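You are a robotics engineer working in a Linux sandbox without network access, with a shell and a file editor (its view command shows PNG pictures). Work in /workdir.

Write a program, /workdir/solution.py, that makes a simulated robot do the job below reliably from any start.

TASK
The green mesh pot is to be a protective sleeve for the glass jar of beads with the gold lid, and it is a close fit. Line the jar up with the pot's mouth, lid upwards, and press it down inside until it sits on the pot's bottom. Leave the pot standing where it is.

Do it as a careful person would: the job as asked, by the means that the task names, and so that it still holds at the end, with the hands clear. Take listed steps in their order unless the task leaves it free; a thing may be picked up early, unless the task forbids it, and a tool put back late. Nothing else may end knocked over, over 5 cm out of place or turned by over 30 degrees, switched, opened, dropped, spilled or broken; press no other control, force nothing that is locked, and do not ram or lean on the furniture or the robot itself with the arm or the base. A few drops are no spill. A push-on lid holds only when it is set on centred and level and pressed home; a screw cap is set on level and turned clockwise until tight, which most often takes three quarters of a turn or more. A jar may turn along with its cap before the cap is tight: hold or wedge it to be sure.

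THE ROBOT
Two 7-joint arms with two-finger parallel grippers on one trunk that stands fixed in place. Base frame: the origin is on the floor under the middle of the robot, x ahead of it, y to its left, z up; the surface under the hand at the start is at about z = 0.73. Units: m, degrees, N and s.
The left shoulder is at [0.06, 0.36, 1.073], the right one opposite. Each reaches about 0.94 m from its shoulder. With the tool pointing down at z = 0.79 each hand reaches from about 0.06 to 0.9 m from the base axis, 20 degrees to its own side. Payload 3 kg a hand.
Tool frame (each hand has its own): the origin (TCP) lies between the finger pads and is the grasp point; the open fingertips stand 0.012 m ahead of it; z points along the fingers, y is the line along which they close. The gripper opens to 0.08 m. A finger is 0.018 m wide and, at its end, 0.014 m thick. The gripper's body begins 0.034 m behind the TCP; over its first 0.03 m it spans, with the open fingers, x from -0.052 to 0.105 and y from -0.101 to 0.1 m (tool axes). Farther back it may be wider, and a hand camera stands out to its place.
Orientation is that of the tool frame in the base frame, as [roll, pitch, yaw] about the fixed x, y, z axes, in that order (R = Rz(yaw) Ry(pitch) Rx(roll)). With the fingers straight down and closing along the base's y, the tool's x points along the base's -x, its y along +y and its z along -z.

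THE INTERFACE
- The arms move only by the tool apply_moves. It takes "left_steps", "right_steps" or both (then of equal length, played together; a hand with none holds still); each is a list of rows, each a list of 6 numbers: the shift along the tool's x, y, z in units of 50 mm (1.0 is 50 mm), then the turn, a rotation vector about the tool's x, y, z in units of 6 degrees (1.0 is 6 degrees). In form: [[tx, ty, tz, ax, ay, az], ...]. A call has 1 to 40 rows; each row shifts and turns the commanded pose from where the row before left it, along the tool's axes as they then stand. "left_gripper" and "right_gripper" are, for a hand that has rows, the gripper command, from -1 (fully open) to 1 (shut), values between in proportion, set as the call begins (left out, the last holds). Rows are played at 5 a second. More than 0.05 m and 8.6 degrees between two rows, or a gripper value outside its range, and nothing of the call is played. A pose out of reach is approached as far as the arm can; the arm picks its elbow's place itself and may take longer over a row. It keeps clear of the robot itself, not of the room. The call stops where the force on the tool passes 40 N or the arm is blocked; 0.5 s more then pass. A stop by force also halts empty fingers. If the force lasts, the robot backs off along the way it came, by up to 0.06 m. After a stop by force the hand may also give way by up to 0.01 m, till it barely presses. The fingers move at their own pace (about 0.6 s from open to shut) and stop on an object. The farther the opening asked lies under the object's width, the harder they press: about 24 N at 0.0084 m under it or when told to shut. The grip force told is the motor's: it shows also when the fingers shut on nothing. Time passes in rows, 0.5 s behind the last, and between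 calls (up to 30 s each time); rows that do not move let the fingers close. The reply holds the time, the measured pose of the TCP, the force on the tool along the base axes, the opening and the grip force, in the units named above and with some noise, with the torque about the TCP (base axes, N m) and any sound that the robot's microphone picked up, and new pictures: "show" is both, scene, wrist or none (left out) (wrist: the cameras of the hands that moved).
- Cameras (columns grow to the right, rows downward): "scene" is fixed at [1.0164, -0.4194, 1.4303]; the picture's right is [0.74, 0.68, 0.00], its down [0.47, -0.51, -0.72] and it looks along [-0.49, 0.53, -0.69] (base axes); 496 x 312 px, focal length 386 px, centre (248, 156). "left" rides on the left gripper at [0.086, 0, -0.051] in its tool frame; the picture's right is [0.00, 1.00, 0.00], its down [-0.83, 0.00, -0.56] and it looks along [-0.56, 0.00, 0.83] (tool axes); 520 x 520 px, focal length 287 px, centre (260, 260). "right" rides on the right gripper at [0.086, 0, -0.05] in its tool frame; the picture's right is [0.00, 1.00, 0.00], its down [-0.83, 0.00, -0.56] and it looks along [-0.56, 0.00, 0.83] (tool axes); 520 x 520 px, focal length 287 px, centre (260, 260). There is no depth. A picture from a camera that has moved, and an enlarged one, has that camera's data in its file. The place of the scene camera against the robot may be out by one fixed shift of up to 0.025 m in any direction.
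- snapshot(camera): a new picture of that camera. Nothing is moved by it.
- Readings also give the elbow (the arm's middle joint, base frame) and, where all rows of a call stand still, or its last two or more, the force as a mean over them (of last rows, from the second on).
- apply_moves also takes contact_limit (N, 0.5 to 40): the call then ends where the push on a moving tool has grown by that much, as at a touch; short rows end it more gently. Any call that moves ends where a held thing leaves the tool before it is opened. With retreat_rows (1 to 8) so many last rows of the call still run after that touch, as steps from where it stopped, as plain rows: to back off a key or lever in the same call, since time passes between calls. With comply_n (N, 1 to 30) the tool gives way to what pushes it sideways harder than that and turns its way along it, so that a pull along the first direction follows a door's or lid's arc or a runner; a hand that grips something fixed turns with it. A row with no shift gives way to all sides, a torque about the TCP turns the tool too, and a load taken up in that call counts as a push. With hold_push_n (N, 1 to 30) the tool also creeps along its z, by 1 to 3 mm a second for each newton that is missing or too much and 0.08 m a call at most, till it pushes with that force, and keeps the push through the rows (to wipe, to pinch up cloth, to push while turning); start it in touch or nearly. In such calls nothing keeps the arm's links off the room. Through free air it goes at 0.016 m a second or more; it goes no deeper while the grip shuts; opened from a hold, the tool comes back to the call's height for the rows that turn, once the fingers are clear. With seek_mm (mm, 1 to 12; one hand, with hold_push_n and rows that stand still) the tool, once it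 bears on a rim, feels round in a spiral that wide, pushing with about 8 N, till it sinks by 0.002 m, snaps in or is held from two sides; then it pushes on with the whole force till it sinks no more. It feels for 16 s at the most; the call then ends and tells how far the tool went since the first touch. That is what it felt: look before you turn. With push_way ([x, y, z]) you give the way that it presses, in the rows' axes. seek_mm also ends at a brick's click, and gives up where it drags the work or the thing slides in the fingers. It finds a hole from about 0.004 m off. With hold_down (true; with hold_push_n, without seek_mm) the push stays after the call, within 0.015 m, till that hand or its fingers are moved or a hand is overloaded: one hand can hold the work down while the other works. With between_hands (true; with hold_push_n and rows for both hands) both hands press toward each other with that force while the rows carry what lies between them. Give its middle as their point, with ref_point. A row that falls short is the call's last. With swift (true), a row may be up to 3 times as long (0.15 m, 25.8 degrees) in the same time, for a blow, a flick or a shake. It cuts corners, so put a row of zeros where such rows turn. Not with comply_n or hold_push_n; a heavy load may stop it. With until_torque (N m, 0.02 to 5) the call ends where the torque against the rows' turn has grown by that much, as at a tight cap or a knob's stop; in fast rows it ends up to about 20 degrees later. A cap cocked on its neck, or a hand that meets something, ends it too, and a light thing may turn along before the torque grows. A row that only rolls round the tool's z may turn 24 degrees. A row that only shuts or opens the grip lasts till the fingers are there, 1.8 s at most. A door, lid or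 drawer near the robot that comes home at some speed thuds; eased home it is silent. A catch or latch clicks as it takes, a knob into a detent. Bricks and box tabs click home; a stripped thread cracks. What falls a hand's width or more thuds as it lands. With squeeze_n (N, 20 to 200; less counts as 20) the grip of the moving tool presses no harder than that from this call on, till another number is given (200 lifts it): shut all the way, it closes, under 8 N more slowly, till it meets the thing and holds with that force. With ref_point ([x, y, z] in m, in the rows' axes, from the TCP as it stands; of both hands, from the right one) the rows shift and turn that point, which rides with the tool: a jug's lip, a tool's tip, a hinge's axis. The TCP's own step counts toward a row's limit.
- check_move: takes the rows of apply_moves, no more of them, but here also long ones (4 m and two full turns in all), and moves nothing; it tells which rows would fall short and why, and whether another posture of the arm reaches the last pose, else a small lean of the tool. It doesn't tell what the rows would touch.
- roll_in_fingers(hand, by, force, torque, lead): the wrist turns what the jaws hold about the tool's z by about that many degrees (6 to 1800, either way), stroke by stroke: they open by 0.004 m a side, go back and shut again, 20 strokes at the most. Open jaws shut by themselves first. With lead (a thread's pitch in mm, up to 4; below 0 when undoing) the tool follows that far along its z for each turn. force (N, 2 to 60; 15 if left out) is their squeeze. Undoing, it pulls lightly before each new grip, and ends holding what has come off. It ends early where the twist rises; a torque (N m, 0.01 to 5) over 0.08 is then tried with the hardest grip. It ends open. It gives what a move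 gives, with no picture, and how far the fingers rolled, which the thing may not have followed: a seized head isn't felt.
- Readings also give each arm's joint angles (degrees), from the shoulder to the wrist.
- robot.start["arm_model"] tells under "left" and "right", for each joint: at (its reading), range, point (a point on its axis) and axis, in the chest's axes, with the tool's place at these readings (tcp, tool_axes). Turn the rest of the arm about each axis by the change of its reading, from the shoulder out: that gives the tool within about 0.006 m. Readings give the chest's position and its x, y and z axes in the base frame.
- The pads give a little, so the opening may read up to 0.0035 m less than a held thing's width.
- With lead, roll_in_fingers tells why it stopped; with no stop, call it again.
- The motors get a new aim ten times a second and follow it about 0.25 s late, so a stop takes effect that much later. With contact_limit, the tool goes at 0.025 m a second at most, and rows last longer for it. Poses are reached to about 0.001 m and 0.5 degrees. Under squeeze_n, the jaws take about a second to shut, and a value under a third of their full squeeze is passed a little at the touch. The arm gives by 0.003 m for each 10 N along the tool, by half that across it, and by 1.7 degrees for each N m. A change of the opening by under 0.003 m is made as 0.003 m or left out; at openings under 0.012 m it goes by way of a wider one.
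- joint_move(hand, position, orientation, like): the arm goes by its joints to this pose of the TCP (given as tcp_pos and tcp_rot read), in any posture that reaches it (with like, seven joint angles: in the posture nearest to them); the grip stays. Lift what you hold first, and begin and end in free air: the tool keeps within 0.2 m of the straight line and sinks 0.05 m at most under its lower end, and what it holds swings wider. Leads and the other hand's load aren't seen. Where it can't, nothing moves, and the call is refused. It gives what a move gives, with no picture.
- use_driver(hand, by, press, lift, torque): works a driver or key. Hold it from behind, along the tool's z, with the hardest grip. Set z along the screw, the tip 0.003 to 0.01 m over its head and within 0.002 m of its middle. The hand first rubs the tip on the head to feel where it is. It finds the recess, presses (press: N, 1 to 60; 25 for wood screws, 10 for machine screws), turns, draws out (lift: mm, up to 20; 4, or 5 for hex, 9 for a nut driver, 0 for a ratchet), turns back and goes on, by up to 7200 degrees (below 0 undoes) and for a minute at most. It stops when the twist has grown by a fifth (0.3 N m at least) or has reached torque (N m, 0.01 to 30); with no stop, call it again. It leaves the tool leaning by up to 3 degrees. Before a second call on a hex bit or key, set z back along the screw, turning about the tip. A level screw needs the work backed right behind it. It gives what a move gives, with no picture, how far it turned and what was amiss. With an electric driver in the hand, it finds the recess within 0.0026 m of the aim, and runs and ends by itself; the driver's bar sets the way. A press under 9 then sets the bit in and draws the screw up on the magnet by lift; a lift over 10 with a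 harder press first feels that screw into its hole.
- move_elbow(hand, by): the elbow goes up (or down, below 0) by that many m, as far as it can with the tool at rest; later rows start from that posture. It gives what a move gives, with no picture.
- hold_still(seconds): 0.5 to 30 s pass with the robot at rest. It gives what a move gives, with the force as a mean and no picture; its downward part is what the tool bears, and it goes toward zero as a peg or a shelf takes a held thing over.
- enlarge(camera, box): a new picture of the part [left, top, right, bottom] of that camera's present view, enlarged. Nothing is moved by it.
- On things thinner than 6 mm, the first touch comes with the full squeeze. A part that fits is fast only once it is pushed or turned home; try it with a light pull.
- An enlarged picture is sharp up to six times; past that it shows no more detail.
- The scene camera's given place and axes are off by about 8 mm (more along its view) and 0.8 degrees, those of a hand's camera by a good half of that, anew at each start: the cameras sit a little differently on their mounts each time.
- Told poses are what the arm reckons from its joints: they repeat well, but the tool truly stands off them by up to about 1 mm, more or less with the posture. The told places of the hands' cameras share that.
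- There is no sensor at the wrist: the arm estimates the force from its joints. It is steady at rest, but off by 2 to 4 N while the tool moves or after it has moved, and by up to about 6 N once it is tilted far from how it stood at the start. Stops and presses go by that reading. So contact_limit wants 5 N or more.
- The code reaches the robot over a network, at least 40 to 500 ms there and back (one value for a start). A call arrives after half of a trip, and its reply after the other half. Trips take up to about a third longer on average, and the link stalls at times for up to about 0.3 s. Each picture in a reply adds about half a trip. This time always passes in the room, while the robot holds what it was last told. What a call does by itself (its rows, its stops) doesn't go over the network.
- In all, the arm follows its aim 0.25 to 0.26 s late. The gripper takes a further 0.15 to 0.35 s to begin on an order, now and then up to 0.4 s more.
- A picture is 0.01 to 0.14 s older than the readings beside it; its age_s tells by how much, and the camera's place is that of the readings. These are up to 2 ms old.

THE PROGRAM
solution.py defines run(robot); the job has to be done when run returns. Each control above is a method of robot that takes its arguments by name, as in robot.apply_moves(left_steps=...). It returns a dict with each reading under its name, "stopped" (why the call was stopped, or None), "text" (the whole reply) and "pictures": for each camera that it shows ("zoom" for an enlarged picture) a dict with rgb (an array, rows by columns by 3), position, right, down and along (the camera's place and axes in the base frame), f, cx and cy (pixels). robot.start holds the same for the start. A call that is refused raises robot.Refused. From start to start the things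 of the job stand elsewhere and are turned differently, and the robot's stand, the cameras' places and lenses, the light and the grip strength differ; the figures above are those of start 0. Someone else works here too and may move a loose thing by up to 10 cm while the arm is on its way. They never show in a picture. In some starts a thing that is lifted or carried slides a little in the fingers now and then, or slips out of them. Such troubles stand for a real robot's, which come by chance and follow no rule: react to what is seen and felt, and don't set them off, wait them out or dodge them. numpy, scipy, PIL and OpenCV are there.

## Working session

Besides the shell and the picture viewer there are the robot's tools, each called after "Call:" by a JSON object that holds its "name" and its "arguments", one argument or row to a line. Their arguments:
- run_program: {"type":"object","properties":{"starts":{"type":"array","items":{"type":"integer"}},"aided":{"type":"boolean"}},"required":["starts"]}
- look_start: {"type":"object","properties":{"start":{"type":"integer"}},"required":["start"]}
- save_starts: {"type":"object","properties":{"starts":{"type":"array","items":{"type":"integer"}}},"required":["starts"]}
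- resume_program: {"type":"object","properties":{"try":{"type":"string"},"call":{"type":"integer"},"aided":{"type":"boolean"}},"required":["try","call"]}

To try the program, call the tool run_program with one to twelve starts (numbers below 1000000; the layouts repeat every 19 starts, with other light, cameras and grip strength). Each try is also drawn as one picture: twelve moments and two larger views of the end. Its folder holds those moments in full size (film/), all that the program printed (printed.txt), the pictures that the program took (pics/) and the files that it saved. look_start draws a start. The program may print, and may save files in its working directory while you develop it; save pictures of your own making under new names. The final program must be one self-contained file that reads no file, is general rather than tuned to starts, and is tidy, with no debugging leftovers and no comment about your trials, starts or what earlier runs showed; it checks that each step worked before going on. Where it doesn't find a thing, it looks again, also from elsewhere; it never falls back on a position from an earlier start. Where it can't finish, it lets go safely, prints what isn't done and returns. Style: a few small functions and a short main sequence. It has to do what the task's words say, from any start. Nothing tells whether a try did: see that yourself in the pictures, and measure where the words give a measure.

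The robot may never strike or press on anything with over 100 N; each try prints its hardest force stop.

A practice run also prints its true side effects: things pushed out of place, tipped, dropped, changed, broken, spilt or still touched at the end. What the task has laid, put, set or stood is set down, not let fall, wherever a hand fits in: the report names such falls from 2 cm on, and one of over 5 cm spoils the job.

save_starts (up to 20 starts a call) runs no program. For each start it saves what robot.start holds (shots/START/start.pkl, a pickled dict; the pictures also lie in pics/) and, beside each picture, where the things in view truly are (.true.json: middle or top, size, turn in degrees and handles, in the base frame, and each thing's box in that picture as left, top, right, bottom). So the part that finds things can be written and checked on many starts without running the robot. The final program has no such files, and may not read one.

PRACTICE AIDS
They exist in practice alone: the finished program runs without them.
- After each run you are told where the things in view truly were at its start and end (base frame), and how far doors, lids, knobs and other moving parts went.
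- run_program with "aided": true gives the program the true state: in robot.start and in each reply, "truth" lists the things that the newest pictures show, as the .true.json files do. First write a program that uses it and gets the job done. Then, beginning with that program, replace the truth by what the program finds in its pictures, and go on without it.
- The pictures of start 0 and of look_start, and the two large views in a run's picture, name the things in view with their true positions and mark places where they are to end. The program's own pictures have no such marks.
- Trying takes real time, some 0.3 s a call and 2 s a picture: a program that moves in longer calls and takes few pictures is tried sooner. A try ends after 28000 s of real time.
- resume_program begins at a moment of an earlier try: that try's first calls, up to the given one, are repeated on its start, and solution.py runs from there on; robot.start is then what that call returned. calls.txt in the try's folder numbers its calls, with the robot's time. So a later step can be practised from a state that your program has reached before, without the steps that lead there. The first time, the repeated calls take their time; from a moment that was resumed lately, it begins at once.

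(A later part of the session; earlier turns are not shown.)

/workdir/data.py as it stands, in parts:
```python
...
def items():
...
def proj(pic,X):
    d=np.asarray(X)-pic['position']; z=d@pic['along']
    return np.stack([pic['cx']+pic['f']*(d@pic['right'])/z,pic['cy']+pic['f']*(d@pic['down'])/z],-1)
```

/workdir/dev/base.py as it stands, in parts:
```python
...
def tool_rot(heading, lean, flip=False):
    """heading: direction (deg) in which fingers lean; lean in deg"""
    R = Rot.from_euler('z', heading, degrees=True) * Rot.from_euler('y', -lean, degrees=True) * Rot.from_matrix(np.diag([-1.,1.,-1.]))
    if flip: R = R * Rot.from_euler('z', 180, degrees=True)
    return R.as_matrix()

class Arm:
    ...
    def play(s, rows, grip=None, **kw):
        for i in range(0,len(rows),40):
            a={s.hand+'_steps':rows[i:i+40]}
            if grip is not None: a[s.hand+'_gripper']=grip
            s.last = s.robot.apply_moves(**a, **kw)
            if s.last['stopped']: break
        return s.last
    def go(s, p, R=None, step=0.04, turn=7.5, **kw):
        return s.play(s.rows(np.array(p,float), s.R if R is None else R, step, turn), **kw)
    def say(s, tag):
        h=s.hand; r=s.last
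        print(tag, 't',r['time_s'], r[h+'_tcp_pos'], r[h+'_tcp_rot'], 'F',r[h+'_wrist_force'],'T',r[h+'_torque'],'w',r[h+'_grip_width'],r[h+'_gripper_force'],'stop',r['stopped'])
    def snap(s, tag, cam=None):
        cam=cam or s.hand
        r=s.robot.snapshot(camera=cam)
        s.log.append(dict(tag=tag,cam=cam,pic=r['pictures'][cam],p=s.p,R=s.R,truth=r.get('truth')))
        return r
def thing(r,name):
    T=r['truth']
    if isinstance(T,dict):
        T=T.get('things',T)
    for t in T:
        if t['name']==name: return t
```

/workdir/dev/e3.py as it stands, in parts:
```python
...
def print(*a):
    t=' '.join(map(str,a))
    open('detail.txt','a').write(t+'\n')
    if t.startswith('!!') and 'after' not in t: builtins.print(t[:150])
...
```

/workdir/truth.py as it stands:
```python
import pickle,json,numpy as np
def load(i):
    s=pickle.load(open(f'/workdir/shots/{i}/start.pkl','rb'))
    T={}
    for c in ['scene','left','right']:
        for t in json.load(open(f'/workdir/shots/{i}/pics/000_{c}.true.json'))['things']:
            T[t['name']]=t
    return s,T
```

View /workdir/pics/s.png

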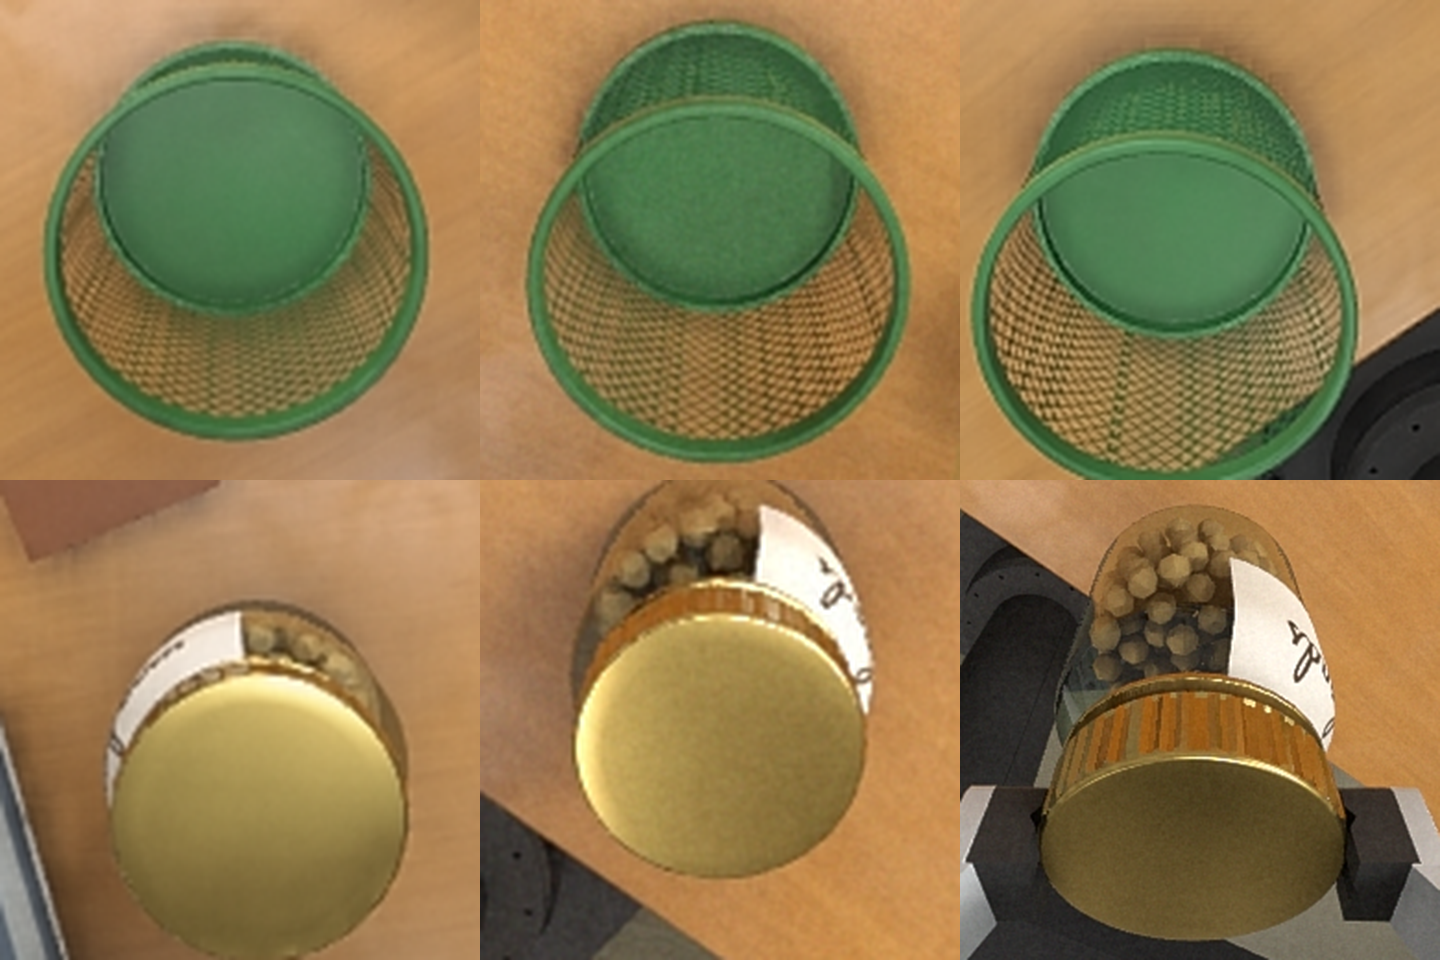

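```bash
cd /workdir; cat > dev/vis.py <<'E'
import cv2
import numpy as np
from scipy.ndimage import map_coordinates
from scipy.optimize import least_squares

TABLE_Z = 0.73
LID_R, JAR_R, JAR_H = 0.0265, 0.032, 0.096
POT_R, POT_H = 0.040, 0.098
UP = np.array([0.0, 0.0, 1.0])
CELL = 0.002
GRID = np.stack(np.meshgrid(np.arange(0.3, 1.1, CELL), np.arange(-0.55, 0.55, CELL), [0.0],
                            indexing="ij"), -1)[:, :, 0]
ANGLES = np.radians(np.arange(0, 360, 4))
SPOKES = np.stack([np.cos(ANGLES), np.sin(ANGLES), 0 * ANGLES], 1)


def project(pic, points):
    d = points - pic["position"]
    depth = np.maximum(d @ pic["along"], 1e-3)
    return np.stack([pic["cx"] - 0.5 + pic["f"] * (d @ pic["right"]) / depth,
                     pic["cy"] - 0.5 + pic["f"] * (d @ pic["down"]) / depth], -1)


def colours(pic):
    """Log brightness, redness and yellowness per pixel; the hues are relative to the wooden table."""
    r, g, b = np.log(cv2.GaussianBlur(pic["rgb"].astype(np.float32), (0, 0), 0.7) + 8).transpose(2, 0, 1)
    red, yellow = r - g, g - b
    wood = (red > 0.14) & (yellow > 0.25)
    if wood.any():
        red, yellow = red - np.median(red[wood]), yellow - np.median(yellow[wood])
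    return g, red, yellow


def goldness(pic):
    light, red, yellow = colours(pic)
    gold = np.exp(-((red + 0.17) / 0.085) ** 4 - ((yellow - 0.06) / 0.2) ** 4)
    glare = 0.7 * (pic["rgb"][..., :2].min(2) > 0.93 * pic["rgb"].max()) * (red < -0.14)
    return np.maximum(gold, glare).astype(np.float32)


def greenness(pic):
    light, red, yellow = colours(pic)
    return (np.clip((-0.3 - red) / 0.2, 0, 1) * np.clip((yellow + 0.45) / 0.1, 0, 1)).astype(np.float32)


def ring_mean(pic, image, z, inner, outer):
    """Mean of the image over a level ring at height z, for every place of GRID as its centre."""
    uv = project(pic, GRID + z * UP).astype(np.float32)
    top_view = cv2.remap(image, uv[..., 0], uv[..., 1], cv2.INTER_LINEAR)
    steps = np.arange(-30, 31) * CELL
    radius = np.hypot(*np.meshgrid(steps, steps))
    ring = ((radius >= inner) & (radius <= outer)).astype(np.float32)
    return cv2.filter2D(top_view, -1, ring / ring.sum())


def peaks(score, least, most=3):
    found = []
    while len(found) < most and score.max() > least:
        place = GRID[np.unravel_index(score.argmax(), score.shape)]
        found.append(place)
        score = np.where(np.linalg.norm(GRID - place, axis=2) < 0.02, 0, score)
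    return found


def fit_outline(pic, channels, outline, guess, signed, widths=(0.006, 0.003, 0.0015)):
    """Fit outline(params, grow) to the picture's edges. Returns params and the share of it that is seen."""
    params = np.array(guess, float)
    for width in widths:
        uv = project(pic, outline(params, 0.0))
        outward = (project(pic, outline(params, 0.001)) - uv) / 0.001
        tangent = project(pic, outline(params, 0.0, 0.01)) - uv
        normal = tangent[:, ::-1] * [1, -1] / np.linalg.norm(tangent, axis=1, keepdims=True)
        normal *= np.sign(np.sum(normal * outward, 1))[:, None]
        reach = max(2.0, width * np.linalg.norm(outward, axis=1).max())
        offsets = np.linspace(-reach, reach, 41)
        at = uv[:, None] + normal[:, None] * offsets[:, None]
        step = [[map_coordinates(c, (at + s * normal[:, None]).T[::-1], order=1, cval=np.nan).T for s in (-0.8, 0.8)] for c in channels]
        drop = np.nan_to_num(np.array([a - b for a, b in step]))
        edge = drop[0] if signed else np.linalg.norm(drop, axis=0)
        best = (edge * np.exp(-0.7 * (offsets / reach) ** 2)).argmax(1)
        rows = np.arange(len(uv))
        seen = (edge[rows, best] > 1) & (best > 0) & (best < len(offsets) - 1)
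        if seen.sum() < 12:
            return params, 0.0
        hit = at[rows, best]
        miss = lambda p: np.sum((project(pic, outline(p, 0.0)) - hit) * normal, 1)[seen]
        params = least_squares(miss, params, loss="cauchy", f_scale=max(0.5, reach / 6), x_scale=0.001).x
    return params, np.sum(np.abs(miss(params)) < 0.9) / len(uv)


def spokes(turn):
    return np.stack([np.cos(ANGLES + turn), np.sin(ANGLES + turn), 0 * ANGLES], 1)


def fit_lid(pic, guess):
    light, red, yellow = colours(pic)
    outline = lambda c, grow, turn=0.0: c + (LID_R + grow) * spokes(turn)
    return fit_outline(pic, [light / 0.15, red / 0.025, yellow / 0.1], outline, guess, False)


def fit_pot(pic, guess):
    rgb = cv2.GaussianBlur(pic["rgb"].astype(np.float32), (0, 0), 0.7)
    facing = spokes(0.0) @ (pic["position"] - guess) > POT_R
    drop = np.where(facing, POT_H - 0.002, 0.002)[:, None] * UP
    outline = lambda c, grow, turn=0.0: c + (POT_R + grow) * spokes(turn) - drop
    near_green = cv2.dilate(greenness(pic), np.ones((5, 5))) > 0.5
    return fit_outline(pic, [np.where(near_green, (rgb[..., 1] - rgb[..., 0]) / 6, np.nan)], outline, guess, True)


def lid_candidates(pic, z=TABLE_Z + JAR_H):
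    gold = goldness(pic)
    score = ring_mean(pic, gold, z, 0, 0.025) - ring_mean(pic, gold, z, 0.029, 0.037)
    return [fit_lid(pic, p + z * UP) for p in peaks(score, 0.25)], score


def pot_candidates(pic):
    green, z = greenness(pic), TABLE_Z + POT_H
    score = (ring_mean(pic, green, z - 0.002, 0.0355, 0.040) - ring_mean(pic, green, z, 0.043, 0.048)
             + ring_mean(pic, green, TABLE_Z, 0.03, 0.039) - ring_mean(pic, green, TABLE_Z, 0.043, 0.048))
    return [fit_pot(pic, p + z * UP) for p in peaks(score, 0.4, 2)], score
E
cat > ev1.py <<'E'
import sys,time; sys.path.insert(0,'dev')
from data import *
from vis import *
np.set_printoptions(precision=1,suppress=True,linewidth=200)
which=sys.argv[1]
res=[];t0=time.time()
for e in items():
    if e['jar'] is None or e['pot'] is None: continue
    pic=e['pic']
    if which=='lid':
        if e['tag'] in('held','heldpot','in','atjar'): continue
        tr=e['jar']+[0,0,0.0495]; c,sc=lid_candidates(pic)
    else:
        if e['tag'] in('heldpot','in'): continue
        tr=e['pot']+[0,0,0.049]; c,sc=pot_candidates(pic)
    uv=proj(pic,tr); vis=25<uv[0]<495 and 25<uv[1]<330
    good=[(p,q) for p,q in c if np.linalg.norm((p-tr)[:2])<0.02]; bad=[(p,q) for p,q in c if np.linalg.norm((p-tr)[:2])>=0.02]
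    g=max(good,key=lambda x:x[1]) if good else None
    res.append((e['tag'],vis,g and g[0]-tr,g and g[1],sc.max()))
    if vis and (not g or g[1]<0.6 or abs(g[0][2]-tr[2])>0.015): print('WEAK',e['name'],e['tag'],uv,g and ((g[0]-tr)*1000,round(g[1],2)),round(sc.max(),2))
    for p,q in bad:
        if q>0.35: print('  false',e['name'],p*1000,round(q,2))
for tag in sorted({r[0] for r in res}):
    R=[r for r in res if r[0]==tag and r[1] and r[3]]
    if R: E=np.array([r[2] for r in R])*1000; print(tag,len(R),'mean',E.mean(0),'sd',E.std(0),'q min/med %.2f %.2f'%(min(r[3] for r in R),np.median([r[3] for r in R])),'score min %.2f'%min(r[4] for r in R))
print(time.time()-t0,len(res))
E
python3 ev1.py lid; python3 ev1.py pot
```

```text
  false shot0l [813.8  47.1 840.9] 0.48
  false shot0l [934.6  21.8 803.9] 0.52
  false shot1r [ 547.9 -160.   834.4] 0.46
  false shot2l [773.3 -36.7 809. ] 0.69
  false shot2l [490.2 375.1 819. ] 0.43
  false shot3l [861.3  39.1 771.8] 0.72
  false shot3r [863.4   7.4 859.6] 0.4
  false shot4l [1072.8  195.7  840.4] 0.49
  false shot5l [892.9 265.8 888. ] 1.0
  false shot5r [ 837.8 -484.6  796.9] 0.41
  false shot5r [ 855.3 -470.   782.2] 0.48
  false shot5r [ 627.3 -396.7  996.4] 0.44
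  false shot6l [706.5  26.2 814.1] 0.54
  false shot6l [668.4  74.1 809.9] 0.74
  false shot7r [655.7  18.8 847. ] 0.43
  false shot8l [1088.9  254.1  830.6] 0.51
  false shot8l [912.6 135.  835.3] 0.44
  false shot8r [ 916.6 -123.3  873. ] 0.83
  false shot8r [924.2 177.2 804.8] 0.64
  false shot8r [ 884.2 -414.5  833.5] 0.37
  false shot9r [ 946.  -427.   895.2] 0.36
  false shot9r [ 621.9 -269.8 1015.8] 0.37
  false shot10l [836.3  29.  846.3] 0.41
  false shot10l [769.1  94.3 911.2] 0.41
  false shot11l [430.1 348.8 827.4] 0.39
  false shot12l [775.4  28.9 875.4] 0.49
  false shot12l [1022.2  190.5  838.1] 0.58
  false shot12r [ 666.6 -147.4  820. ] 0.74
  false shot14l [1029.1  205.1  849.4] 0.87
  false shot14l [1071.4   -5.7  835.6] 0.4
  false shot14r [786.2 130.  843.4] 1.0
  false shot14r [761.9 119.  858. ] 0.47
  false shot15l [767.9 148.6 777.3] 0.69
  false shot15r [760.1 102.2 802.8] 0.89
  false shot16l [947.3  32.5 866.6] 0.44
  false shot16r [646.5 -81.  818.7] 0.72
  false shot16r [1035.1 -287.1  794.8] 0.52
  false shot17r [ 760.2 -240.6  882.6] 0.9
  false shot17r [807.7  67.7 842.8] 0.67
  false shot18r [1232.4 -308.6  768.3] 0.37
  false 002_start1_0 [987.3 -84.3 827.1] 0.49
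  false 002_start1_0 [930.5 -69.  850.1] 0.49
  false 002_start1_1 [1183.9 -259.6  797.3] 0.38
  false 002_start1_2 [605.4 -63.9 818.4] 0.47
  false 002_start1_2 [ 733.1 -162.9  852. ] 0.44
  false 002_start1_3 [582.7 -74.8 824.9] 0.4
  false 002_start1_9 [860.4 -67.9 831.3] 0.4
  false 002_start1_10 [948.  -65.5 829. ] 0.38
  false 004_start14_1 [345.4  86.6 887.3] 0.38
  false 004_start14_2 [814.1 112.3 797.5] 0.61
  false 004_start2_0 [732.8  71.4 842.9] 0.96
  false 004_start2_0 [734.8  11.6 880.7] 0.9
  false 004_start2_2 [771.9 -66.9 807.6] 0.4
  false 005_start0_2 [781.1 105.9 818.5] 0.5
WEAK 005_start10_0 survey [435.  329.4] None 0.96
  false 005_start10_0 [564.6   2.  834.2] 1.0
  false 005_start10_0 [744.3  33.9 769.2] 0.78
  false 005_start10_0 [547.8 -45.5 860.4] 0.46
  false 005_start10_1 [564.2  50.3 831.2] 0.53
  false 005_start10_2 [706.7  56.6 814.7] 0.5
  false 005_start11_0 [754.1 -55.  828.2] 0.96
  false 005_start11_0 [740.8  -8.1 850.6] 0.39
  false 005_start11_0 [740.4 -34.4 785.5] 0.7
  false 005_start3_0 [842.4  -5.6 867.6] 0.57
  false 005_start3_0 [759.1 -28.8 709.8] 0.64
  false 005_start4_0 [643.5  35.5 842.4] 0.5
  false 005_start4_1 [687.4 203.4 827.6] 0.52
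  false 005_start4_2 [578.6 -71.2 813.8] 0.56
  false 005_start4_2 [582.7 -50.1 805.1] 0.6
  false 005_start5_0 [ 835.4 -139.   775.4] 0.89
  false 005_start5_0 [858.5 155.  954.7] 0.47
  false 005_start5_2 [753.5 -42.7 817. ] 0.42
WEAK 005_start5_11 after [257.3 235. ] (array([ 7.9,  5.8, 12.7]), np.float64(0.46)) 0.82
  false 005_start6_0 [617.7 -95.1 855.7] 0.71
  false 005_start6_2 [616.3 -50.8 817.1] 0.47
  false 005_start6_4 [625.8 -47.9 823.1] 0.51
  false 005_start6_5 [613.9 -50.1 811.2] 0.5
WEAK 005_start6_11 after [260.7 235.5] (array([ 5.5,  0.1, 18.5]), np.float64(0.46)) 0.8
  false 005_start7_2 [585.9 -39.  805.9] 0.43
  false 005_start8_0 [864.  117.3 848.5] 0.94
  false 005_start8_0 [ 808.3 -485.2  895. ] 0.39
  false 005_start8_0 [848.7 106.6 856.7] 0.76
  false 005_start8_2 [870.7 140.5 840. ] 0.37
WEAK 005_start8_11 after [263.9 311.8] (array([ 5.4, -3.1, 20.2]), np.float64(0.64)) 0.75
  false 005_start9_0 [1089.6  244.4  798.2] 0.84
  false 005_start9_0 [1053.9  365.4  727.5] 0.88
  false 005_start9_1 [591.8 -29.  800.6] 0.57
after 9 mean [ 3.7  0.3 10.6] sd [4.1 3.4 5.5] q min/med 0.46 0.64 score min 0.68
jar 21 mean [0.9 2.  1.3] sd [3.  3.4 4.9] q min/med 0.83 0.97 score min 0.78
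pot 4 mean [-0.3  0.9  3.5] sd [1.3 4.4 4.9] q min/med 0.92 0.99 score min 0.88
rolled 4 mean [0.5 4.1 3.4] sd [2.7 4.2 4.8] q min/med 0.96 0.97 score min 0.85
start 14 mean [-4.3 -3.   6.7] sd [3.4 6.3 4.8] q min/med 0.93 1.00 score min 0.63
survey 1 mean [ 4.7 -1.8 -1.4] sd [0. 0. 0.] q min/med 1.00 1.00 score min 0.85
42.26624774932861 113
  false shot5l [789.8 -81.9 799.7] 0.42
  false shot14l [ 864.4 -104.5  826.3] 0.76
WEAK 002_start1_6 held [257.5 230.4] (array([ 3.5, -1.6,  1.9]), np.float64(0.58)) 0.97
  false 005_start5_0 [775.7 -72.5 816.3] 0.48
  false 005_start6_0 [937.9 256.1 851.9] 0.44
after 9 mean [3.  0.2 2.7] sd [2.4 2.8 4.7] q min/med 1.00 1.00 score min 0.60
held 3 mean [1.5 0.1 3.9] sd [1.5 2.7 1.7] q min/med 0.58 1.00 score min 0.97
jar 2 mean [0.4 1.1 4.9] sd [0.7 3.1 0.7] q min/med 1.00 1.00 score min 1.26
pot 11 mean [1.5 1.1 4. ] sd [3.9 3.2 4.4] q min/med 0.98 1.00 score min 1.23
rolled 3 mean [-4.   5.6  2.7] sd [3.  5.6 4.7] q min/med 1.00 1.00 score min 1.18
start 23 mean [ 0.1 -0.6  3.1] sd [4.1 3.6 4.7] q min/med 0.76 0.94 score min 0.77
survey 3 mean [-3.8  0.5  0.2] sd [2.2 3.8 4.6] q min/med 0.68 0.87 score min 0.89
48.9921977519989 152
```

```bash
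cd /workdir; cat > dev/e5.py <<'E'
import builtins
def print(*a):
    t=' '.join(map(str,a))
    open('detail.txt','a').write(t+'\n')
    if t.startswith('!!'): builtins.print(t[:150])
SH={'left':np.array([0.06,0.36,1.073]),'right':np.array([0.06,-0.36,1.073])}
def wrist_dist(hand,p,lean):
    d=np.asarray(p)-SH[hand]; t=np.radians(lean)
    return np.hypot(np.hypot(d[0],d[1])-0.088*np.cos(t)-0.207*np.sin(t), d[2]+0.207*np.cos(t)-0.088*np.sin(t))
def lean_for(hand,pts):
    for lean in range(0,50,5):
        if max(wrist_dist(hand,p,lean) for p in pts)<0.705: return lean
    return 45+100*(max(wrist_dist(hand,p,45) for p in pts)-0.70)
def head(hand,p):
    d=np.asarray(p)-SH[hand]; return np.degrees(np.arctan2(d[1],d[0]))
def run(robot):
    S={}
    def upd(r,tag):
        for n in ('bead jar','hook pot'):
            t=thing(r,n)
            if t:
                c=np.array(t['centre'])
                if n in S and n=='hook pot' and np.linalg.norm(c-S[n])>0.01: print('!!POT MOVED',tag,a.last.get('time_s'),S[n],c)
                if n in S and n=='bead jar' and not S.get('held') and np.linalg.norm((c-S[n])[:2])>0.01: print('!!JAR MOVED',tag,a.last.get('time_s'),S[n],c)
                if n=='bead jar' and S.get('held'): print('   jar rel',tag,np.round(c-a.p,4),'tilt',t['tilt'],'w',a.last[a.hand+'_grip_width'])
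                S[n]=c
    upd(robot.start,'start')
    J=lambda z:np.r_[S['bead jar'][:2],z]; P=lambda z:np.r_[S['hook pot'][:2],z]
    cost={h:(lean_for(h,[J(.826),J(.94),P(.84),P(.94)]),max(np.linalg.norm(q-SH[h]) for q in (J(.9),P(.9)))) for h in SH}
    hand=min(cost,key=cost.get); other='left' if hand=='right' else 'right'
    a=Arm(robot,hand); b=Arm(robot,other); b.log=a.log
    sd=1 if hand=='left' else -1
    for arm,s in ((b,-sd),(a,sd)):
        arm.go([0.6,s*0.3,1.12],tool_rot(0,0))
        arm.play([[0,0,0,0,0,-3.75*s]]*6)
        arm.go([0.65,s*0.2,1.15],tool_rot(-s*25,30,True))
    upd(a.snap('survey'),'survey');upd(b.snap('survey'),'survey')
    b.go([0.55,-sd*0.42,1.15],tool_rot(0,20,True))
    def lean(): return min(45,lean_for(hand,[J(.826),J(.94),P(.84),P(.94)]))
    def Rat(p,roll=0): return tool_rot(head(hand,p),L,True)@Rot.from_euler('z',roll*sd,degrees=True).as_matrix()
    L=lean(); print(hand,L)
    def see(tag): upd(a.snap(tag),tag)
    def hover(F,d,roll,tag):
        p=F(0.827)-d*Rat(F(0))[:,2]
        a.go(p,Rat(F(0),roll)); a.play([[0]*6]); a.say(tag); see(tag)
    hover(P,0.11,0,'pot');hover(P,0.11,90,'pot90')
    hover(J,0.11,90,'jar90');hover(J,0.11,0,'jar');hover(J,0.05,0,'jarlow')
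    offs=[4,6,8,11]; ang=(int(robot.start['left_tcp_pos'][0]*1e4)%4)*np.pi/2
    for k in range(3):
        hover(J,0.05,0,'jarlow')
        a.go(J(0.826),step=0.02,R=Rat(J(0))); a.say('at jar')
        a.play([[0]*6],grip=1); a.say('shut'); S['held']=True; see('held')
        j=J(0.944)
        a.go(j,Rat(j),step=0.02); a.say('lift'); see('held')
        if a.last[hand+'_grip_width']>0.05:
            p=P(0.944)
            a.go(p,Rat(p),step=0.02); a.say('over pot'); see('heldpot')
        if a.last[hand+'_grip_width']>0.05: break
        print('!!LOST',a.last['time_s'],a.p); S['held']=False; a.go(a.p+[0,0,0.03],grip=-1); upd(a.snap('scene','scene'),'scene')
    else: return
    for off in offs+[0]:
        p0=P(0); o=Rot.from_euler('z',np.radians(head(hand,p0))+ang).apply([off/1000,0,0])
        a.go(P(0.935)+o,Rat(p0),step=0.01)
        a.go(P(0.9 if off else 0.835)+o,Rat(p0),step=0.005,contact_limit=10); a.say('down'); z=a.p[2]; see('try' if off else 'in')
        print('!! off',off,'dir',np.degrees(ang),'z %.4f'%z,'pot shift',np.round(1000*(P(0)-p0)[:2]),'F',a.last[hand+'_wrist_force'])
        if off: a.go(np.r_[a.p[:2],0.935],step=0.01)
    a.play([[0]*6],grip=-0.7); a.say('open'); S['held']=False
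    a.go(P(0.93),Rat(p)); see('after')
    pickle.dump(a.log,open('log.pkl','wb'))
E
cat dev/base.py dev/e5.py > solution.py
```

```text
(no output)
```

Call:
{"name": "run_program", "arguments": {
  "starts": [12,13,15,16,17,18,19,22],
  "aided": true
}}

```text
start 12: the program ran to its end; ended at 53 s after 54 calls; force stops 0; side effects: none; picture: runs/007_start12/film.png
truly, at the start (base frame, m): bead jar middle [0.722, -0.107, 0.776], turned 165.0 degrees; hook pot middle [0.589, -0.043, 0.779], turned 51.0 degrees; gold strap end middle [0.57, -0.388, 0.732]; woven pouch middle [0.665, -0.376, 0.748]; woven pouch middle [0.593, -0.497, 0.747]; gold strap middle [0.684, -0.402, 0.76]; gold ribbon middle [0.727, -0.258, 0.731]; lid middle [0.722, -0.107, 0.819], turned 165.0 degrees; dotted lining middle [0.565, -0.628, 0.733], its own corners [[0.467, -0.562, 0.733], [0.567, -0.74, 0.734], [0.653, -0.671, 0.736], [0.573, -0.539, 0.746]], 100% lying open; crochet hook middle [0.76, -0.217, 0.732], turned -90.0 degrees; pressing board middle [0.625, 0.44, 0.741], turned -90.0 degrees; ribbon spool middle [0.806, -0.243, 0.765], turned 32.0 degrees; leather tag middle [0.805, 0.194, 0.731], turned -82.0 degrees; flowered ribbon end middle [0.751, -0.568, 0.734]
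truly, at the end (base frame, m): bead jar middle [0.722, -0.107, 0.776], turned 165.0 degrees; hook pot middle [0.589, -0.043, 0.779], turned 51.0 degrees; lid middle [0.722, -0.107, 0.819], turned 165.0 degrees; crochet hook middle [0.76, -0.217, 0.732], turned -90.0 degrees; ribbon spool middle [0.806, -0.243, 0.765], turned 32.0 degrees; gold ribbon middle [0.727, -0.258, 0.731]; weaving comb middle [0.876, -0.248, 0.732], turned -90.0 degrees; rust-red yarn hank middle [0.944, -0.2, 0.739]; yarn strand middle [0.956, -0.14, 0.731]; small card loom middle [0.954, -0.024, 0.732], turned -90.0 degrees; mustard-yellow yarn hank middle [0.97, -0.152, 0.737], turned -90.0 degrees; woven pouch middle [0.665, -0.376, 0.748]; rainbow yarn hank middle [0.857, -0.334, 0.737], turned -90.0 degrees; gold strap middle [0.684, -0.402, 0.76]; yarn strand middle [0.896, -0.339, 0.732]; royal blue yarn hank middle [0.893, -0.358, 0.738], turned -90.0 degrees
!!LOST 37.1 [ 0.7211 -0.106   0.929 ]
!!LOST 44.2 [ 0.7204 -0.1053  0.9537]
!!LOST 51.5 [ 0.7188 -0.1021  0.9715]

start 13: the program ran to its end; ended at 49 s after 54 calls; force stops 0; side effects: none; picture: runs/007_start13/film.png
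truly, at the start (base frame, m): bead jar middle [0.822, -0.004, 0.776], turned -130.0 degrees; hook pot middle [0.563, -0.183, 0.779], turned -103.0 degrees; gold strap end middle [0.62, -0.338, 0.732]; lid middle [0.822, -0.004, 0.819], turned -130.0 degrees; woven pouch middle [0.643, -0.447, 0.747]; woven pouch middle [0.715, -0.326, 0.748]; gold strap middle [0.734, -0.352, 0.76]; leather tag middle [0.855, 0.244, 0.731], turned -82.0 degrees; dotted lining middle [0.615, -0.578, 0.733], its own corners [[0.517, -0.512, 0.733], [0.618, -0.69, 0.734], [0.703, -0.621, 0.736], [0.623, -0.489, 0.746]], 100% lying open; leather tag middle [0.907, 0.24, 0.731], turned -91.0 degrees; gold ribbon middle [0.777, -0.208, 0.731]
truly, at the end (base frame, m): bead jar middle [0.822, -0.004, 0.776], turned -130.0 degrees; hook pot middle [0.563, -0.183, 0.779], turned -103.0 degrees; lid middle [0.822, -0.004, 0.819], turned -130.0 degrees; crochet hook middle [0.81, -0.167, 0.732], turned -90.0 degrees; ribbon spool middle [0.856, -0.193, 0.765], turned 32.0 degrees; gold ribbon middle [0.777, -0.208, 0.731]; weaving comb middle [0.926, -0.198, 0.732], turned -90.0 degrees; small card loom middle [1.004, 0.026, 0.732], turned -90.0 degrees; yarn strand middle [1.006, -0.09, 0.731]; rust-red yarn hank middle [0.995, -0.15, 0.739]; mustard-yellow yarn hank middle [1.02, -0.102, 0.737], turned -90.0 degrees; flecked grey yarn hank middle [1.04, -0.12, 0.743], turned -90.0 degrees; leather tag middle [0.855, 0.244, 0.731], turned -82.0 degrees; beige-yarn braiding disc middle [1.067, -0.131, 0.759], turned -90.0 degrees; oatmeal yarn hank middle [1.046, -0.155, 0.743], turned -90.0 degrees; rainbow yarn hank middle [0.907, -0.284, 0.737], turned -90.0 degrees
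!!LOST 33.6 [ 0.7871 -0.0196  0.9296]
!!LOST 40.3 [ 0.7865 -0.0193  0.9418]
!!LOST 47.1 [ 0.7867 -0.0192  0.9519]

start 15: the program ran to its end; ended at 57 s after 54 calls; force stops 0; side effects: none; picture: runs/007_start15/film.png
truly, at the start (base frame, m): bead jar middle [0.789, 0.144, 0.776], turned 147.0 degrees; hook pot middle [0.665, 0.151, 0.779], turned -133.0 degrees; woven pouch middle [0.715, -0.326, 0.748]; gold ribbon middle [0.777, -0.208, 0.731]; gold strap end middle [0.62, -0.338, 0.732]; gold strap middle [0.734, -0.352, 0.76]; crochet hook middle [0.81, -0.166, 0.732], turned -90.0 degrees; ribbon spool middle [0.856, -0.193, 0.765], turned 32.0 degrees; woven pouch middle [0.643, -0.447, 0.747]; lid middle [0.789, 0.144, 0.819], turned 147.0 degrees; weaving comb middle [0.926, -0.198, 0.732], turned -90.0 degrees; rainbow yarn hank middle [0.907, -0.283, 0.737], turned -90.0 degrees; royal blue yarn hank middle [0.944, -0.308, 0.738], turned -90.0 degrees
truly, at the end (base frame, m): bead jar middle [0.789, 0.144, 0.776], turned 147.0 degrees; hook pot middle [0.665, 0.151, 0.779], turned -133.0 degrees; lid middle [0.789, 0.144, 0.819], turned 147.0 degrees; leather tag middle [0.855, 0.244, 0.731], turned -82.0 degrees; leather tag middle [0.907, 0.24, 0.731], turned -91.0 degrees; leather tag middle [0.949, 0.236, 0.731], turned -100.0 degrees; small card loom middle [1.004, 0.026, 0.732], turned -90.0 degrees; crochet hook middle [0.81, -0.166, 0.732], turned -90.0 degrees; ribbon spool middle [0.856, -0.193, 0.765], turned 32.0 degrees; woven pouch middle [0.715, -0.326, 0.748]; gold strap middle [0.734, -0.352, 0.76]; gold ribbon middle [0.777, -0.208, 0.731]; gold strap end middle [0.62, -0.338, 0.732]; rust-red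 yarn hank middle [0.995, -0.15, 0.739]; pressing board middle [0.675, 0.49, 0.741], turned -90.0 degrees; weaving comb middle [0.926, -0.198, 0.732], turned -90.0 degrees
truly, parts that move: eyelet press ram slides from 0 (shut) to 22 (open) mm: -0 at the start, -0 to -0 on the way, -0 at the end; eyelet press lever turns from 0 (shut) to 40 (open) degrees: -0 at the start, -0 to -0 on the way, -0 at the end
!!LOST 39.0 [0.7889 0.1436 0.9378]
!!LOST 46.8 [0.7882 0.1412 0.9575]
!!LOST 54.8 [0.7865 0.14   0.9687]

start 16: the program ran to its end; ended at 52 s after 54 calls; force stops 0; side effects: none; picture: runs/007_start16/film.png
truly, at the start (base frame, m): bead jar middle [0.703, -0.042, 0.776], turned -178.0 degrees; hook pot middle [0.629, -0.195, 0.779], turned 140.0 degrees; lid middle [0.703, -0.042, 0.819], turned -178.0 degrees; gold strap end middle [0.67, -0.388, 0.732]; woven pouch middle [0.693, -0.497, 0.747]; woven pouch middle [0.765, -0.376, 0.748]
truly, at the end (base frame, m): bead jar middle [0.703, -0.042, 0.776], turned -178.0 degrees; hook pot middle [0.629, -0.195, 0.779], turned 140.0 degrees; lid middle [0.703, -0.042, 0.819], turned -178.0 degrees; crochet hook middle [0.86, -0.216, 0.732], turned -90.0 degrees; gold ribbon middle [0.827, -0.258, 0.731]; ribbon spool middle [0.906, -0.243, 0.765], turned 32.0 degrees; leather tag middle [0.905, 0.194, 0.731], turned -82.0 degrees; woven pouch middle [0.765, -0.376, 0.748]; weaving comb middle [0.976, -0.248, 0.732], turned -90.0 degrees; gold strap middle [0.784, -0.402, 0.76]
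!!LOST 36.3 [ 0.7035 -0.0422  0.937 ]
!!LOST 43.5 [ 0.7032 -0.0415  0.9669]
!!LOST 50.5 [ 0.703  -0.0419  0.9974]

start 17: the program ran to its end; ended at 54 s after 54 calls; force stops 0; side effects: none; picture: runs/007_start17/film.png
truly, at the start (base frame, m): bead jar middle [0.836, 0.091, 0.776], turned -58.0 degrees; hook pot middle [0.669, -0.096, 0.779], turned 18.0 degrees; pressing board middle [0.725, 0.44, 0.741], turned -90.0 degrees; lid middle [0.836, 0.091, 0.819], turned -58.0 degrees; gold strap end middle [0.67, -0.388, 0.732]; woven pouch middle [0.765, -0.376, 0.748]; woven pouch middle [0.693, -0.497, 0.747]; gold strap middle [0.784, -0.402, 0.76]
truly, at the end (base frame, m): bead jar middle [0.836, 0.091, 0.776], turned -58.0 degrees; hook pot middle [0.669, -0.096, 0.779], turned 18.0 degrees; lid middle [0.836, 0.091, 0.819], turned -58.0 degrees; leather tag middle [0.905, 0.194, 0.731], turned -82.0 degrees; leather tag middle [0.957, 0.19, 0.731], turned -91.0 degrees; leather tag middle [0.999, 0.186, 0.731], turned -100.0 degrees; crochet hook middle [0.86, -0.217, 0.732], turned -90.0 degrees; ribbon spool middle [0.906, -0.243, 0.765], turned 32.0 degrees; pressing board middle [0.725, 0.44, 0.741], turned -90.0 degrees; gold ribbon middle [0.827, -0.258, 0.731]; woven pouch middle [0.765, -0.376, 0.748]; rust-red yarn hank middle [1.044, -0.2, 0.739]; gold strap end middle [0.67, -0.388, 0.732]; gold strap middle [0.784, -0.402, 0.76]; weaving comb middle [0.976, -0.248, 0.732], turned -90.0 degrees
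truly, parts that move: eyelet press lever turns from 0 (shut) to 40 (open) degrees: -0 at the start, -0 to -0 on the way, -0 at the end
!!LOST 36.5 [0.8176 0.0974 0.9349]
!!LOST 44.3 [0.8171 0.0963 0.95  ]
!!LOST 52.2 [0.8161 0.0958 0.9624]

start 18: the program ran to its end; ended at 52 s after 54 calls; force stops 0; side effects: none; picture: runs/007_start18/film.png
truly, at the start (base frame, m): bead jar middle [0.712, -0.004, 0.776], turned -128.0 degrees; hook pot middle [0.674, -0.135, 0.779], turned 154.0 degrees; lid middle [0.712, -0.004, 0.819], turned -128.0 degrees; gold strap end middle [0.67, -0.388, 0.732]; woven pouch middle [0.693, -0.497, 0.747]; pressing board middle [0.725, 0.44, 0.741], turned -90.0 degrees; woven pouch middle [0.765, -0.376, 0.748]; gold strap middle [0.784, -0.402, 0.76]; leather tag middle [0.905, 0.194, 0.731], turned -82.0 degrees
truly, at the end (base frame, m): bead jar middle [0.712, -0.004, 0.776], turned -128.0 degrees; hook pot middle [0.674, -0.135, 0.779], turned 154.0 degrees; lid middle [0.712, -0.004, 0.819], turned -128.0 degrees; crochet hook middle [0.86, -0.217, 0.732], turned -90.0 degrees; leather tag middle [0.905, 0.194, 0.731], turned -82.0 degrees; gold ribbon middle [0.827, -0.258, 0.731]; ribbon spool middle [0.906, -0.243, 0.765], turned 32.0 degrees; leather tag middle [0.957, 0.19, 0.731], turned -91.0 degrees; small card loom middle [1.054, -0.024, 0.732], turned -90.0 degrees; leather tag middle [0.999, 0.186, 0.731], turned -100.0 degrees
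!!LOST 36.1 [ 0.7118 -0.0039  0.937 ]
!!LOST 43.1 [ 0.7119 -0.0038  0.9668]
!!LOST 50.1 [ 0.7114 -0.0033  0.997 ]

start 19: the program ran to its end; ended at 58 s after 54 calls; force stops 0; side effects: none; picture: runs/007_start19/film.png
truly, at the start (base frame, m): bead jar middle [0.778, 0.176, 0.776], turned 168.0 degrees; hook pot middle [0.768, -0.121, 0.779], turned -142.0 degrees; lid middle [0.778, 0.176, 0.819], turned 168.0 degrees; pressing board middle [0.675, 0.44, 0.741], turned -90.0 degrees; gold strap end middle [0.62, -0.388, 0.732]; leather tag middle [0.855, 0.194, 0.731], turned -82.0 degrees; woven pouch middle [0.715, -0.376, 0.748]
truly, at the end (base frame, m): bead jar middle [0.778, 0.176, 0.776], turned 168.0 degrees; hook pot middle [0.768, -0.121, 0.779], turned -142.0 degrees; lid middle [0.778, 0.176, 0.819], turned 168.0 degrees; leather tag middle [0.855, 0.194, 0.731], turned -82.0 degrees; leather tag middle [0.907, 0.19, 0.731], turned -91.0 degrees; leather tag middle [0.949, 0.186, 0.731], turned -100.0 degrees; pressing board middle [0.675, 0.44, 0.741], turned -90.0 degrees; eyelet press ram middle [1.09, 0.3, 0.851], slid to -0.0 (shut 0.0, open 0.022); small card loom middle [1.004, -0.024, 0.732], turned -90.0 degrees; kitchen scale middle [0.945, 0.49, 0.739], turned 90.0 degrees; woven pouch middle [0.715, -0.376, 0.748]; gold strap middle [0.734, -0.402, 0.76]; gold ribbon middle [0.777, -0.258, 0.731]; ribbon spool middle [0.856, -0.243, 0.765], turned 32.0 degrees; gold strap end middle [0.62, -0.388, 0.732]; crochet hook middle [0.81, -0.217, 0.732], turned -90.0 degrees
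truly, parts that move: eyelet press ram slides from 0 (shut) to 22 (open) mm: -0 at the start, -0 to -0 on the way, -0 at the end; eyelet press lever turns from 0 (shut) to 40 (open) degrees: -0 at the start, -0 to -0 on the way, -0 at the end
!!LOST 38.5 [0.7346 0.1875 0.9247]
!!LOST 47.3 [0.7346 0.1876 0.9247]
!!LOST 56.0 [0.7346 0.1875 0.9247]

start 22: the program ran to its end; ended at 49 s after 54 calls; force stops 0; side effects: none; picture: runs/007_start22/film.png
truly, at the start (base frame, m): bead jar middle [0.901, 0.029, 0.776], turned -17.0 degrees; hook pot middle [0.686, -0.092, 0.779], turned 31.0 degrees; pressing board middle [0.725, 0.44, 0.741], turned -90.0 degrees; lid middle [0.901, 0.029, 0.819], turned -17.0 degrees; gold strap end middle [0.67, -0.388, 0.732]; leather tag middle [0.905, 0.194, 0.731], turned -82.0 degrees
truly, at the end (base frame, m): bead jar middle [0.901, 0.029, 0.776], turned -17.0 degrees; hook pot middle [0.686, -0.092, 0.779], turned 31.0 degrees; lid middle [0.901, 0.029, 0.819], turned -17.0 degrees; leather tag middle [0.905, 0.194, 0.731], turned -82.0 degrees; leather tag middle [0.957, 0.19, 0.731], turned -91.0 degrees; leather tag middle [0.999, 0.186, 0.731], turned -100.0 degrees; small card loom middle [1.054, -0.024, 0.732], turned -90.0 degrees; crochet hook middle [0.86, -0.217, 0.732], turned -90.0 degrees; ribbon spool middle [0.906, -0.243, 0.765], turned 32.0 degrees; yarn strand middle [1.056, -0.14, 0.731]; mustard-yellow yarn hank middle [1.07, -0.152, 0.737], turned -90.0 degrees; gold ribbon middle [0.827, -0.258, 0.731]; rust-red yarn hank middle [1.044, -0.2, 0.739]; weaving comb middle [0.976, -0.248, 0.732], turned -90.0 degrees; flecked grey yarn hank middle [1.09, -0.17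, 0.743], turned -90.0 degrees; beige-yarn braiding disc middle [1.117, -0.181, 0.759], turned -90.0 degrees
truly, parts that move: eyelet press ram slides from 0 (shut) to 22 (open) mm: -0 at the start, -0 to -0 on the way, -0 at the end
!!LOST 34.7 [0.8325 0.0563 0.9013]
!!LOST 41.1 [0.834  0.0558 0.9067]
!!LOST 47.4 [0.8398 0.0531 0.905 ]
```

```bash
cd /workdir; head -8 runs/007_start16/detail.txt | cut -c1-260; cat runs/007_start16/calls.txt | head -16 | tr '\n' ';'
```

```text
right 0
pot t 18.8 [0.6355, -0.229, 1.1414] [178.8, -21.4, 31.6] F [1.1, 0.1, -1.3] T [0.11, -0.12, -0.01] w 0.0799 0.0 stop None
pot90 t 22.6 [0.6282, -0.1941, 0.9372] [179.9, -0.1, 106.1] F [-0.2, 0.7, -0.4] T [0.0, -0.15, 0.26] w 0.0799 0.0 stop None
jar90 t 25.3 [0.7029, -0.0425, 0.9359] [-179.8, -0.3, 116.2] F [0.0, 0.4, 0.0] T [-0.05, -0.17, 0.13] w 0.0799 0.1 stop None
jar t 28.7 [0.7035, -0.0422, 0.937] [-179.8, -0.1, 63.4] F [-0.3, 0.4, -0.8] T [-0.02, -0.01, 0.2] w 0.0799 0.0 stop None
jarlow t 30.5 [0.7035, -0.0422, 0.937] [-179.8, -0.1, 63.4] F [-0.3, 0.4, -0.8] T [-0.01, 0.0, 0.21] w 0.0799 0.0 stop None
jarlow t 32.4 [0.7035, -0.0422, 0.937] [-179.8, -0.1, 63.4] F [-0.3, 0.4, -0.8] T [-0.02, 0.0, 0.2] w 0.0799 0.0 stop None
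at jar t 33.5 [0.7035, -0.0422, 0.937] [-179.8, -0.1, 63.4] F [-0.2, 0.4, -0.8] T [-0.01, 0.0, 0.21] w 0.0799 0.1 stop None
1 2.1 s apply_moves;2 6.6 s apply_moves;3 8.3 s apply_moves;4 10.0 s apply_moves;5 14.4 s apply_moves;6 15.8 s apply_moves;7 15.9 s snapshot;8 16.2 s snapshot;9 17.1 s apply_moves;10 17.9 s apply_moves;11 18.8 s apply_moves;12 18.9 s snapshot;13 21.8 s apply_moves;14 22.6 s apply_moves;15 22.8 s snapshot;16 24.5 s apply_moves;
```

```bash
cd /workdir; sed -i 's/-3.75\*s\]\]/3.75*s]]/; s/roll\*sd,degrees/-roll*sd,degrees/' dev/e5.py; cat dev/base.py dev/e5.py > solution.py; rm -rf runs/007*
```

```text
(no output)
```

Call:
{"name": "run_program", "arguments": {
  "starts": [16],
  "aided": true
}}

```text
start 16: the program ran to its end; ended at 70 s after 56 calls; force stops 0; side effects: none; picture: runs/008_start16/film.png
truly, at the start (base frame, m): bead jar middle [0.703, -0.042, 0.776], turned -178.0 degrees; hook pot middle [0.629, -0.195, 0.779], turned 140.0 degrees; lid middle [0.703, -0.042, 0.819], turned -178.0 degrees; gold strap end middle [0.67, -0.388, 0.732]; woven pouch middle [0.693, -0.497, 0.747]; woven pouch middle [0.765, -0.376, 0.748]
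truly, at the end (base frame, m): bead jar middle [0.62, -0.181, 0.78], turned 173.0 degrees; hook pot middle [0.621, -0.181, 0.779], turned 139.0 degrees; lid middle [0.62, -0.181, 0.823], turned 173.0 degrees; gold strap end middle [0.67, -0.388, 0.732]; gold ribbon middle [0.827, -0.258, 0.731]; woven pouch middle [0.765, -0.376, 0.748]; crochet hook middle [0.86, -0.216, 0.732], turned -90.0 degrees; ribbon spool middle [0.906, -0.243, 0.765], turned 32.0 degrees; woven pouch middle [0.693, -0.497, 0.747]; pressing board middle [0.725, 0.44, 0.741], turned -90.0 degrees
!! off 4 dir 90.0 z 0.9002 pot shift [0. 0.] F [0.4, -0.6, -2.1]
!! off 6 dir 90.0 z 0.9002 pot shift [-2.  2.] F [0.7, 0.6, -1.3]
!! off 8 dir 90.0 z 0.8999 pot shift [-3.  4.] F [0.4, -1.3, -0.9]
!! off 11 dir 90.0 z 0.8998 pot shift [-4.  8.] F [0.1, -0.2, -1.4]
!! off 0 dir 90.0 z 0.8389 pot shift [1. 0.] F [0.6, 1.1, 1.1]
```

```bash
cd /workdir; sed -i 's/offs=\[4,6,8,11\]/offs=[]/' dev/e5.py; cat dev/base.py dev/e5.py > solution.py
```

```text
(no output)
```

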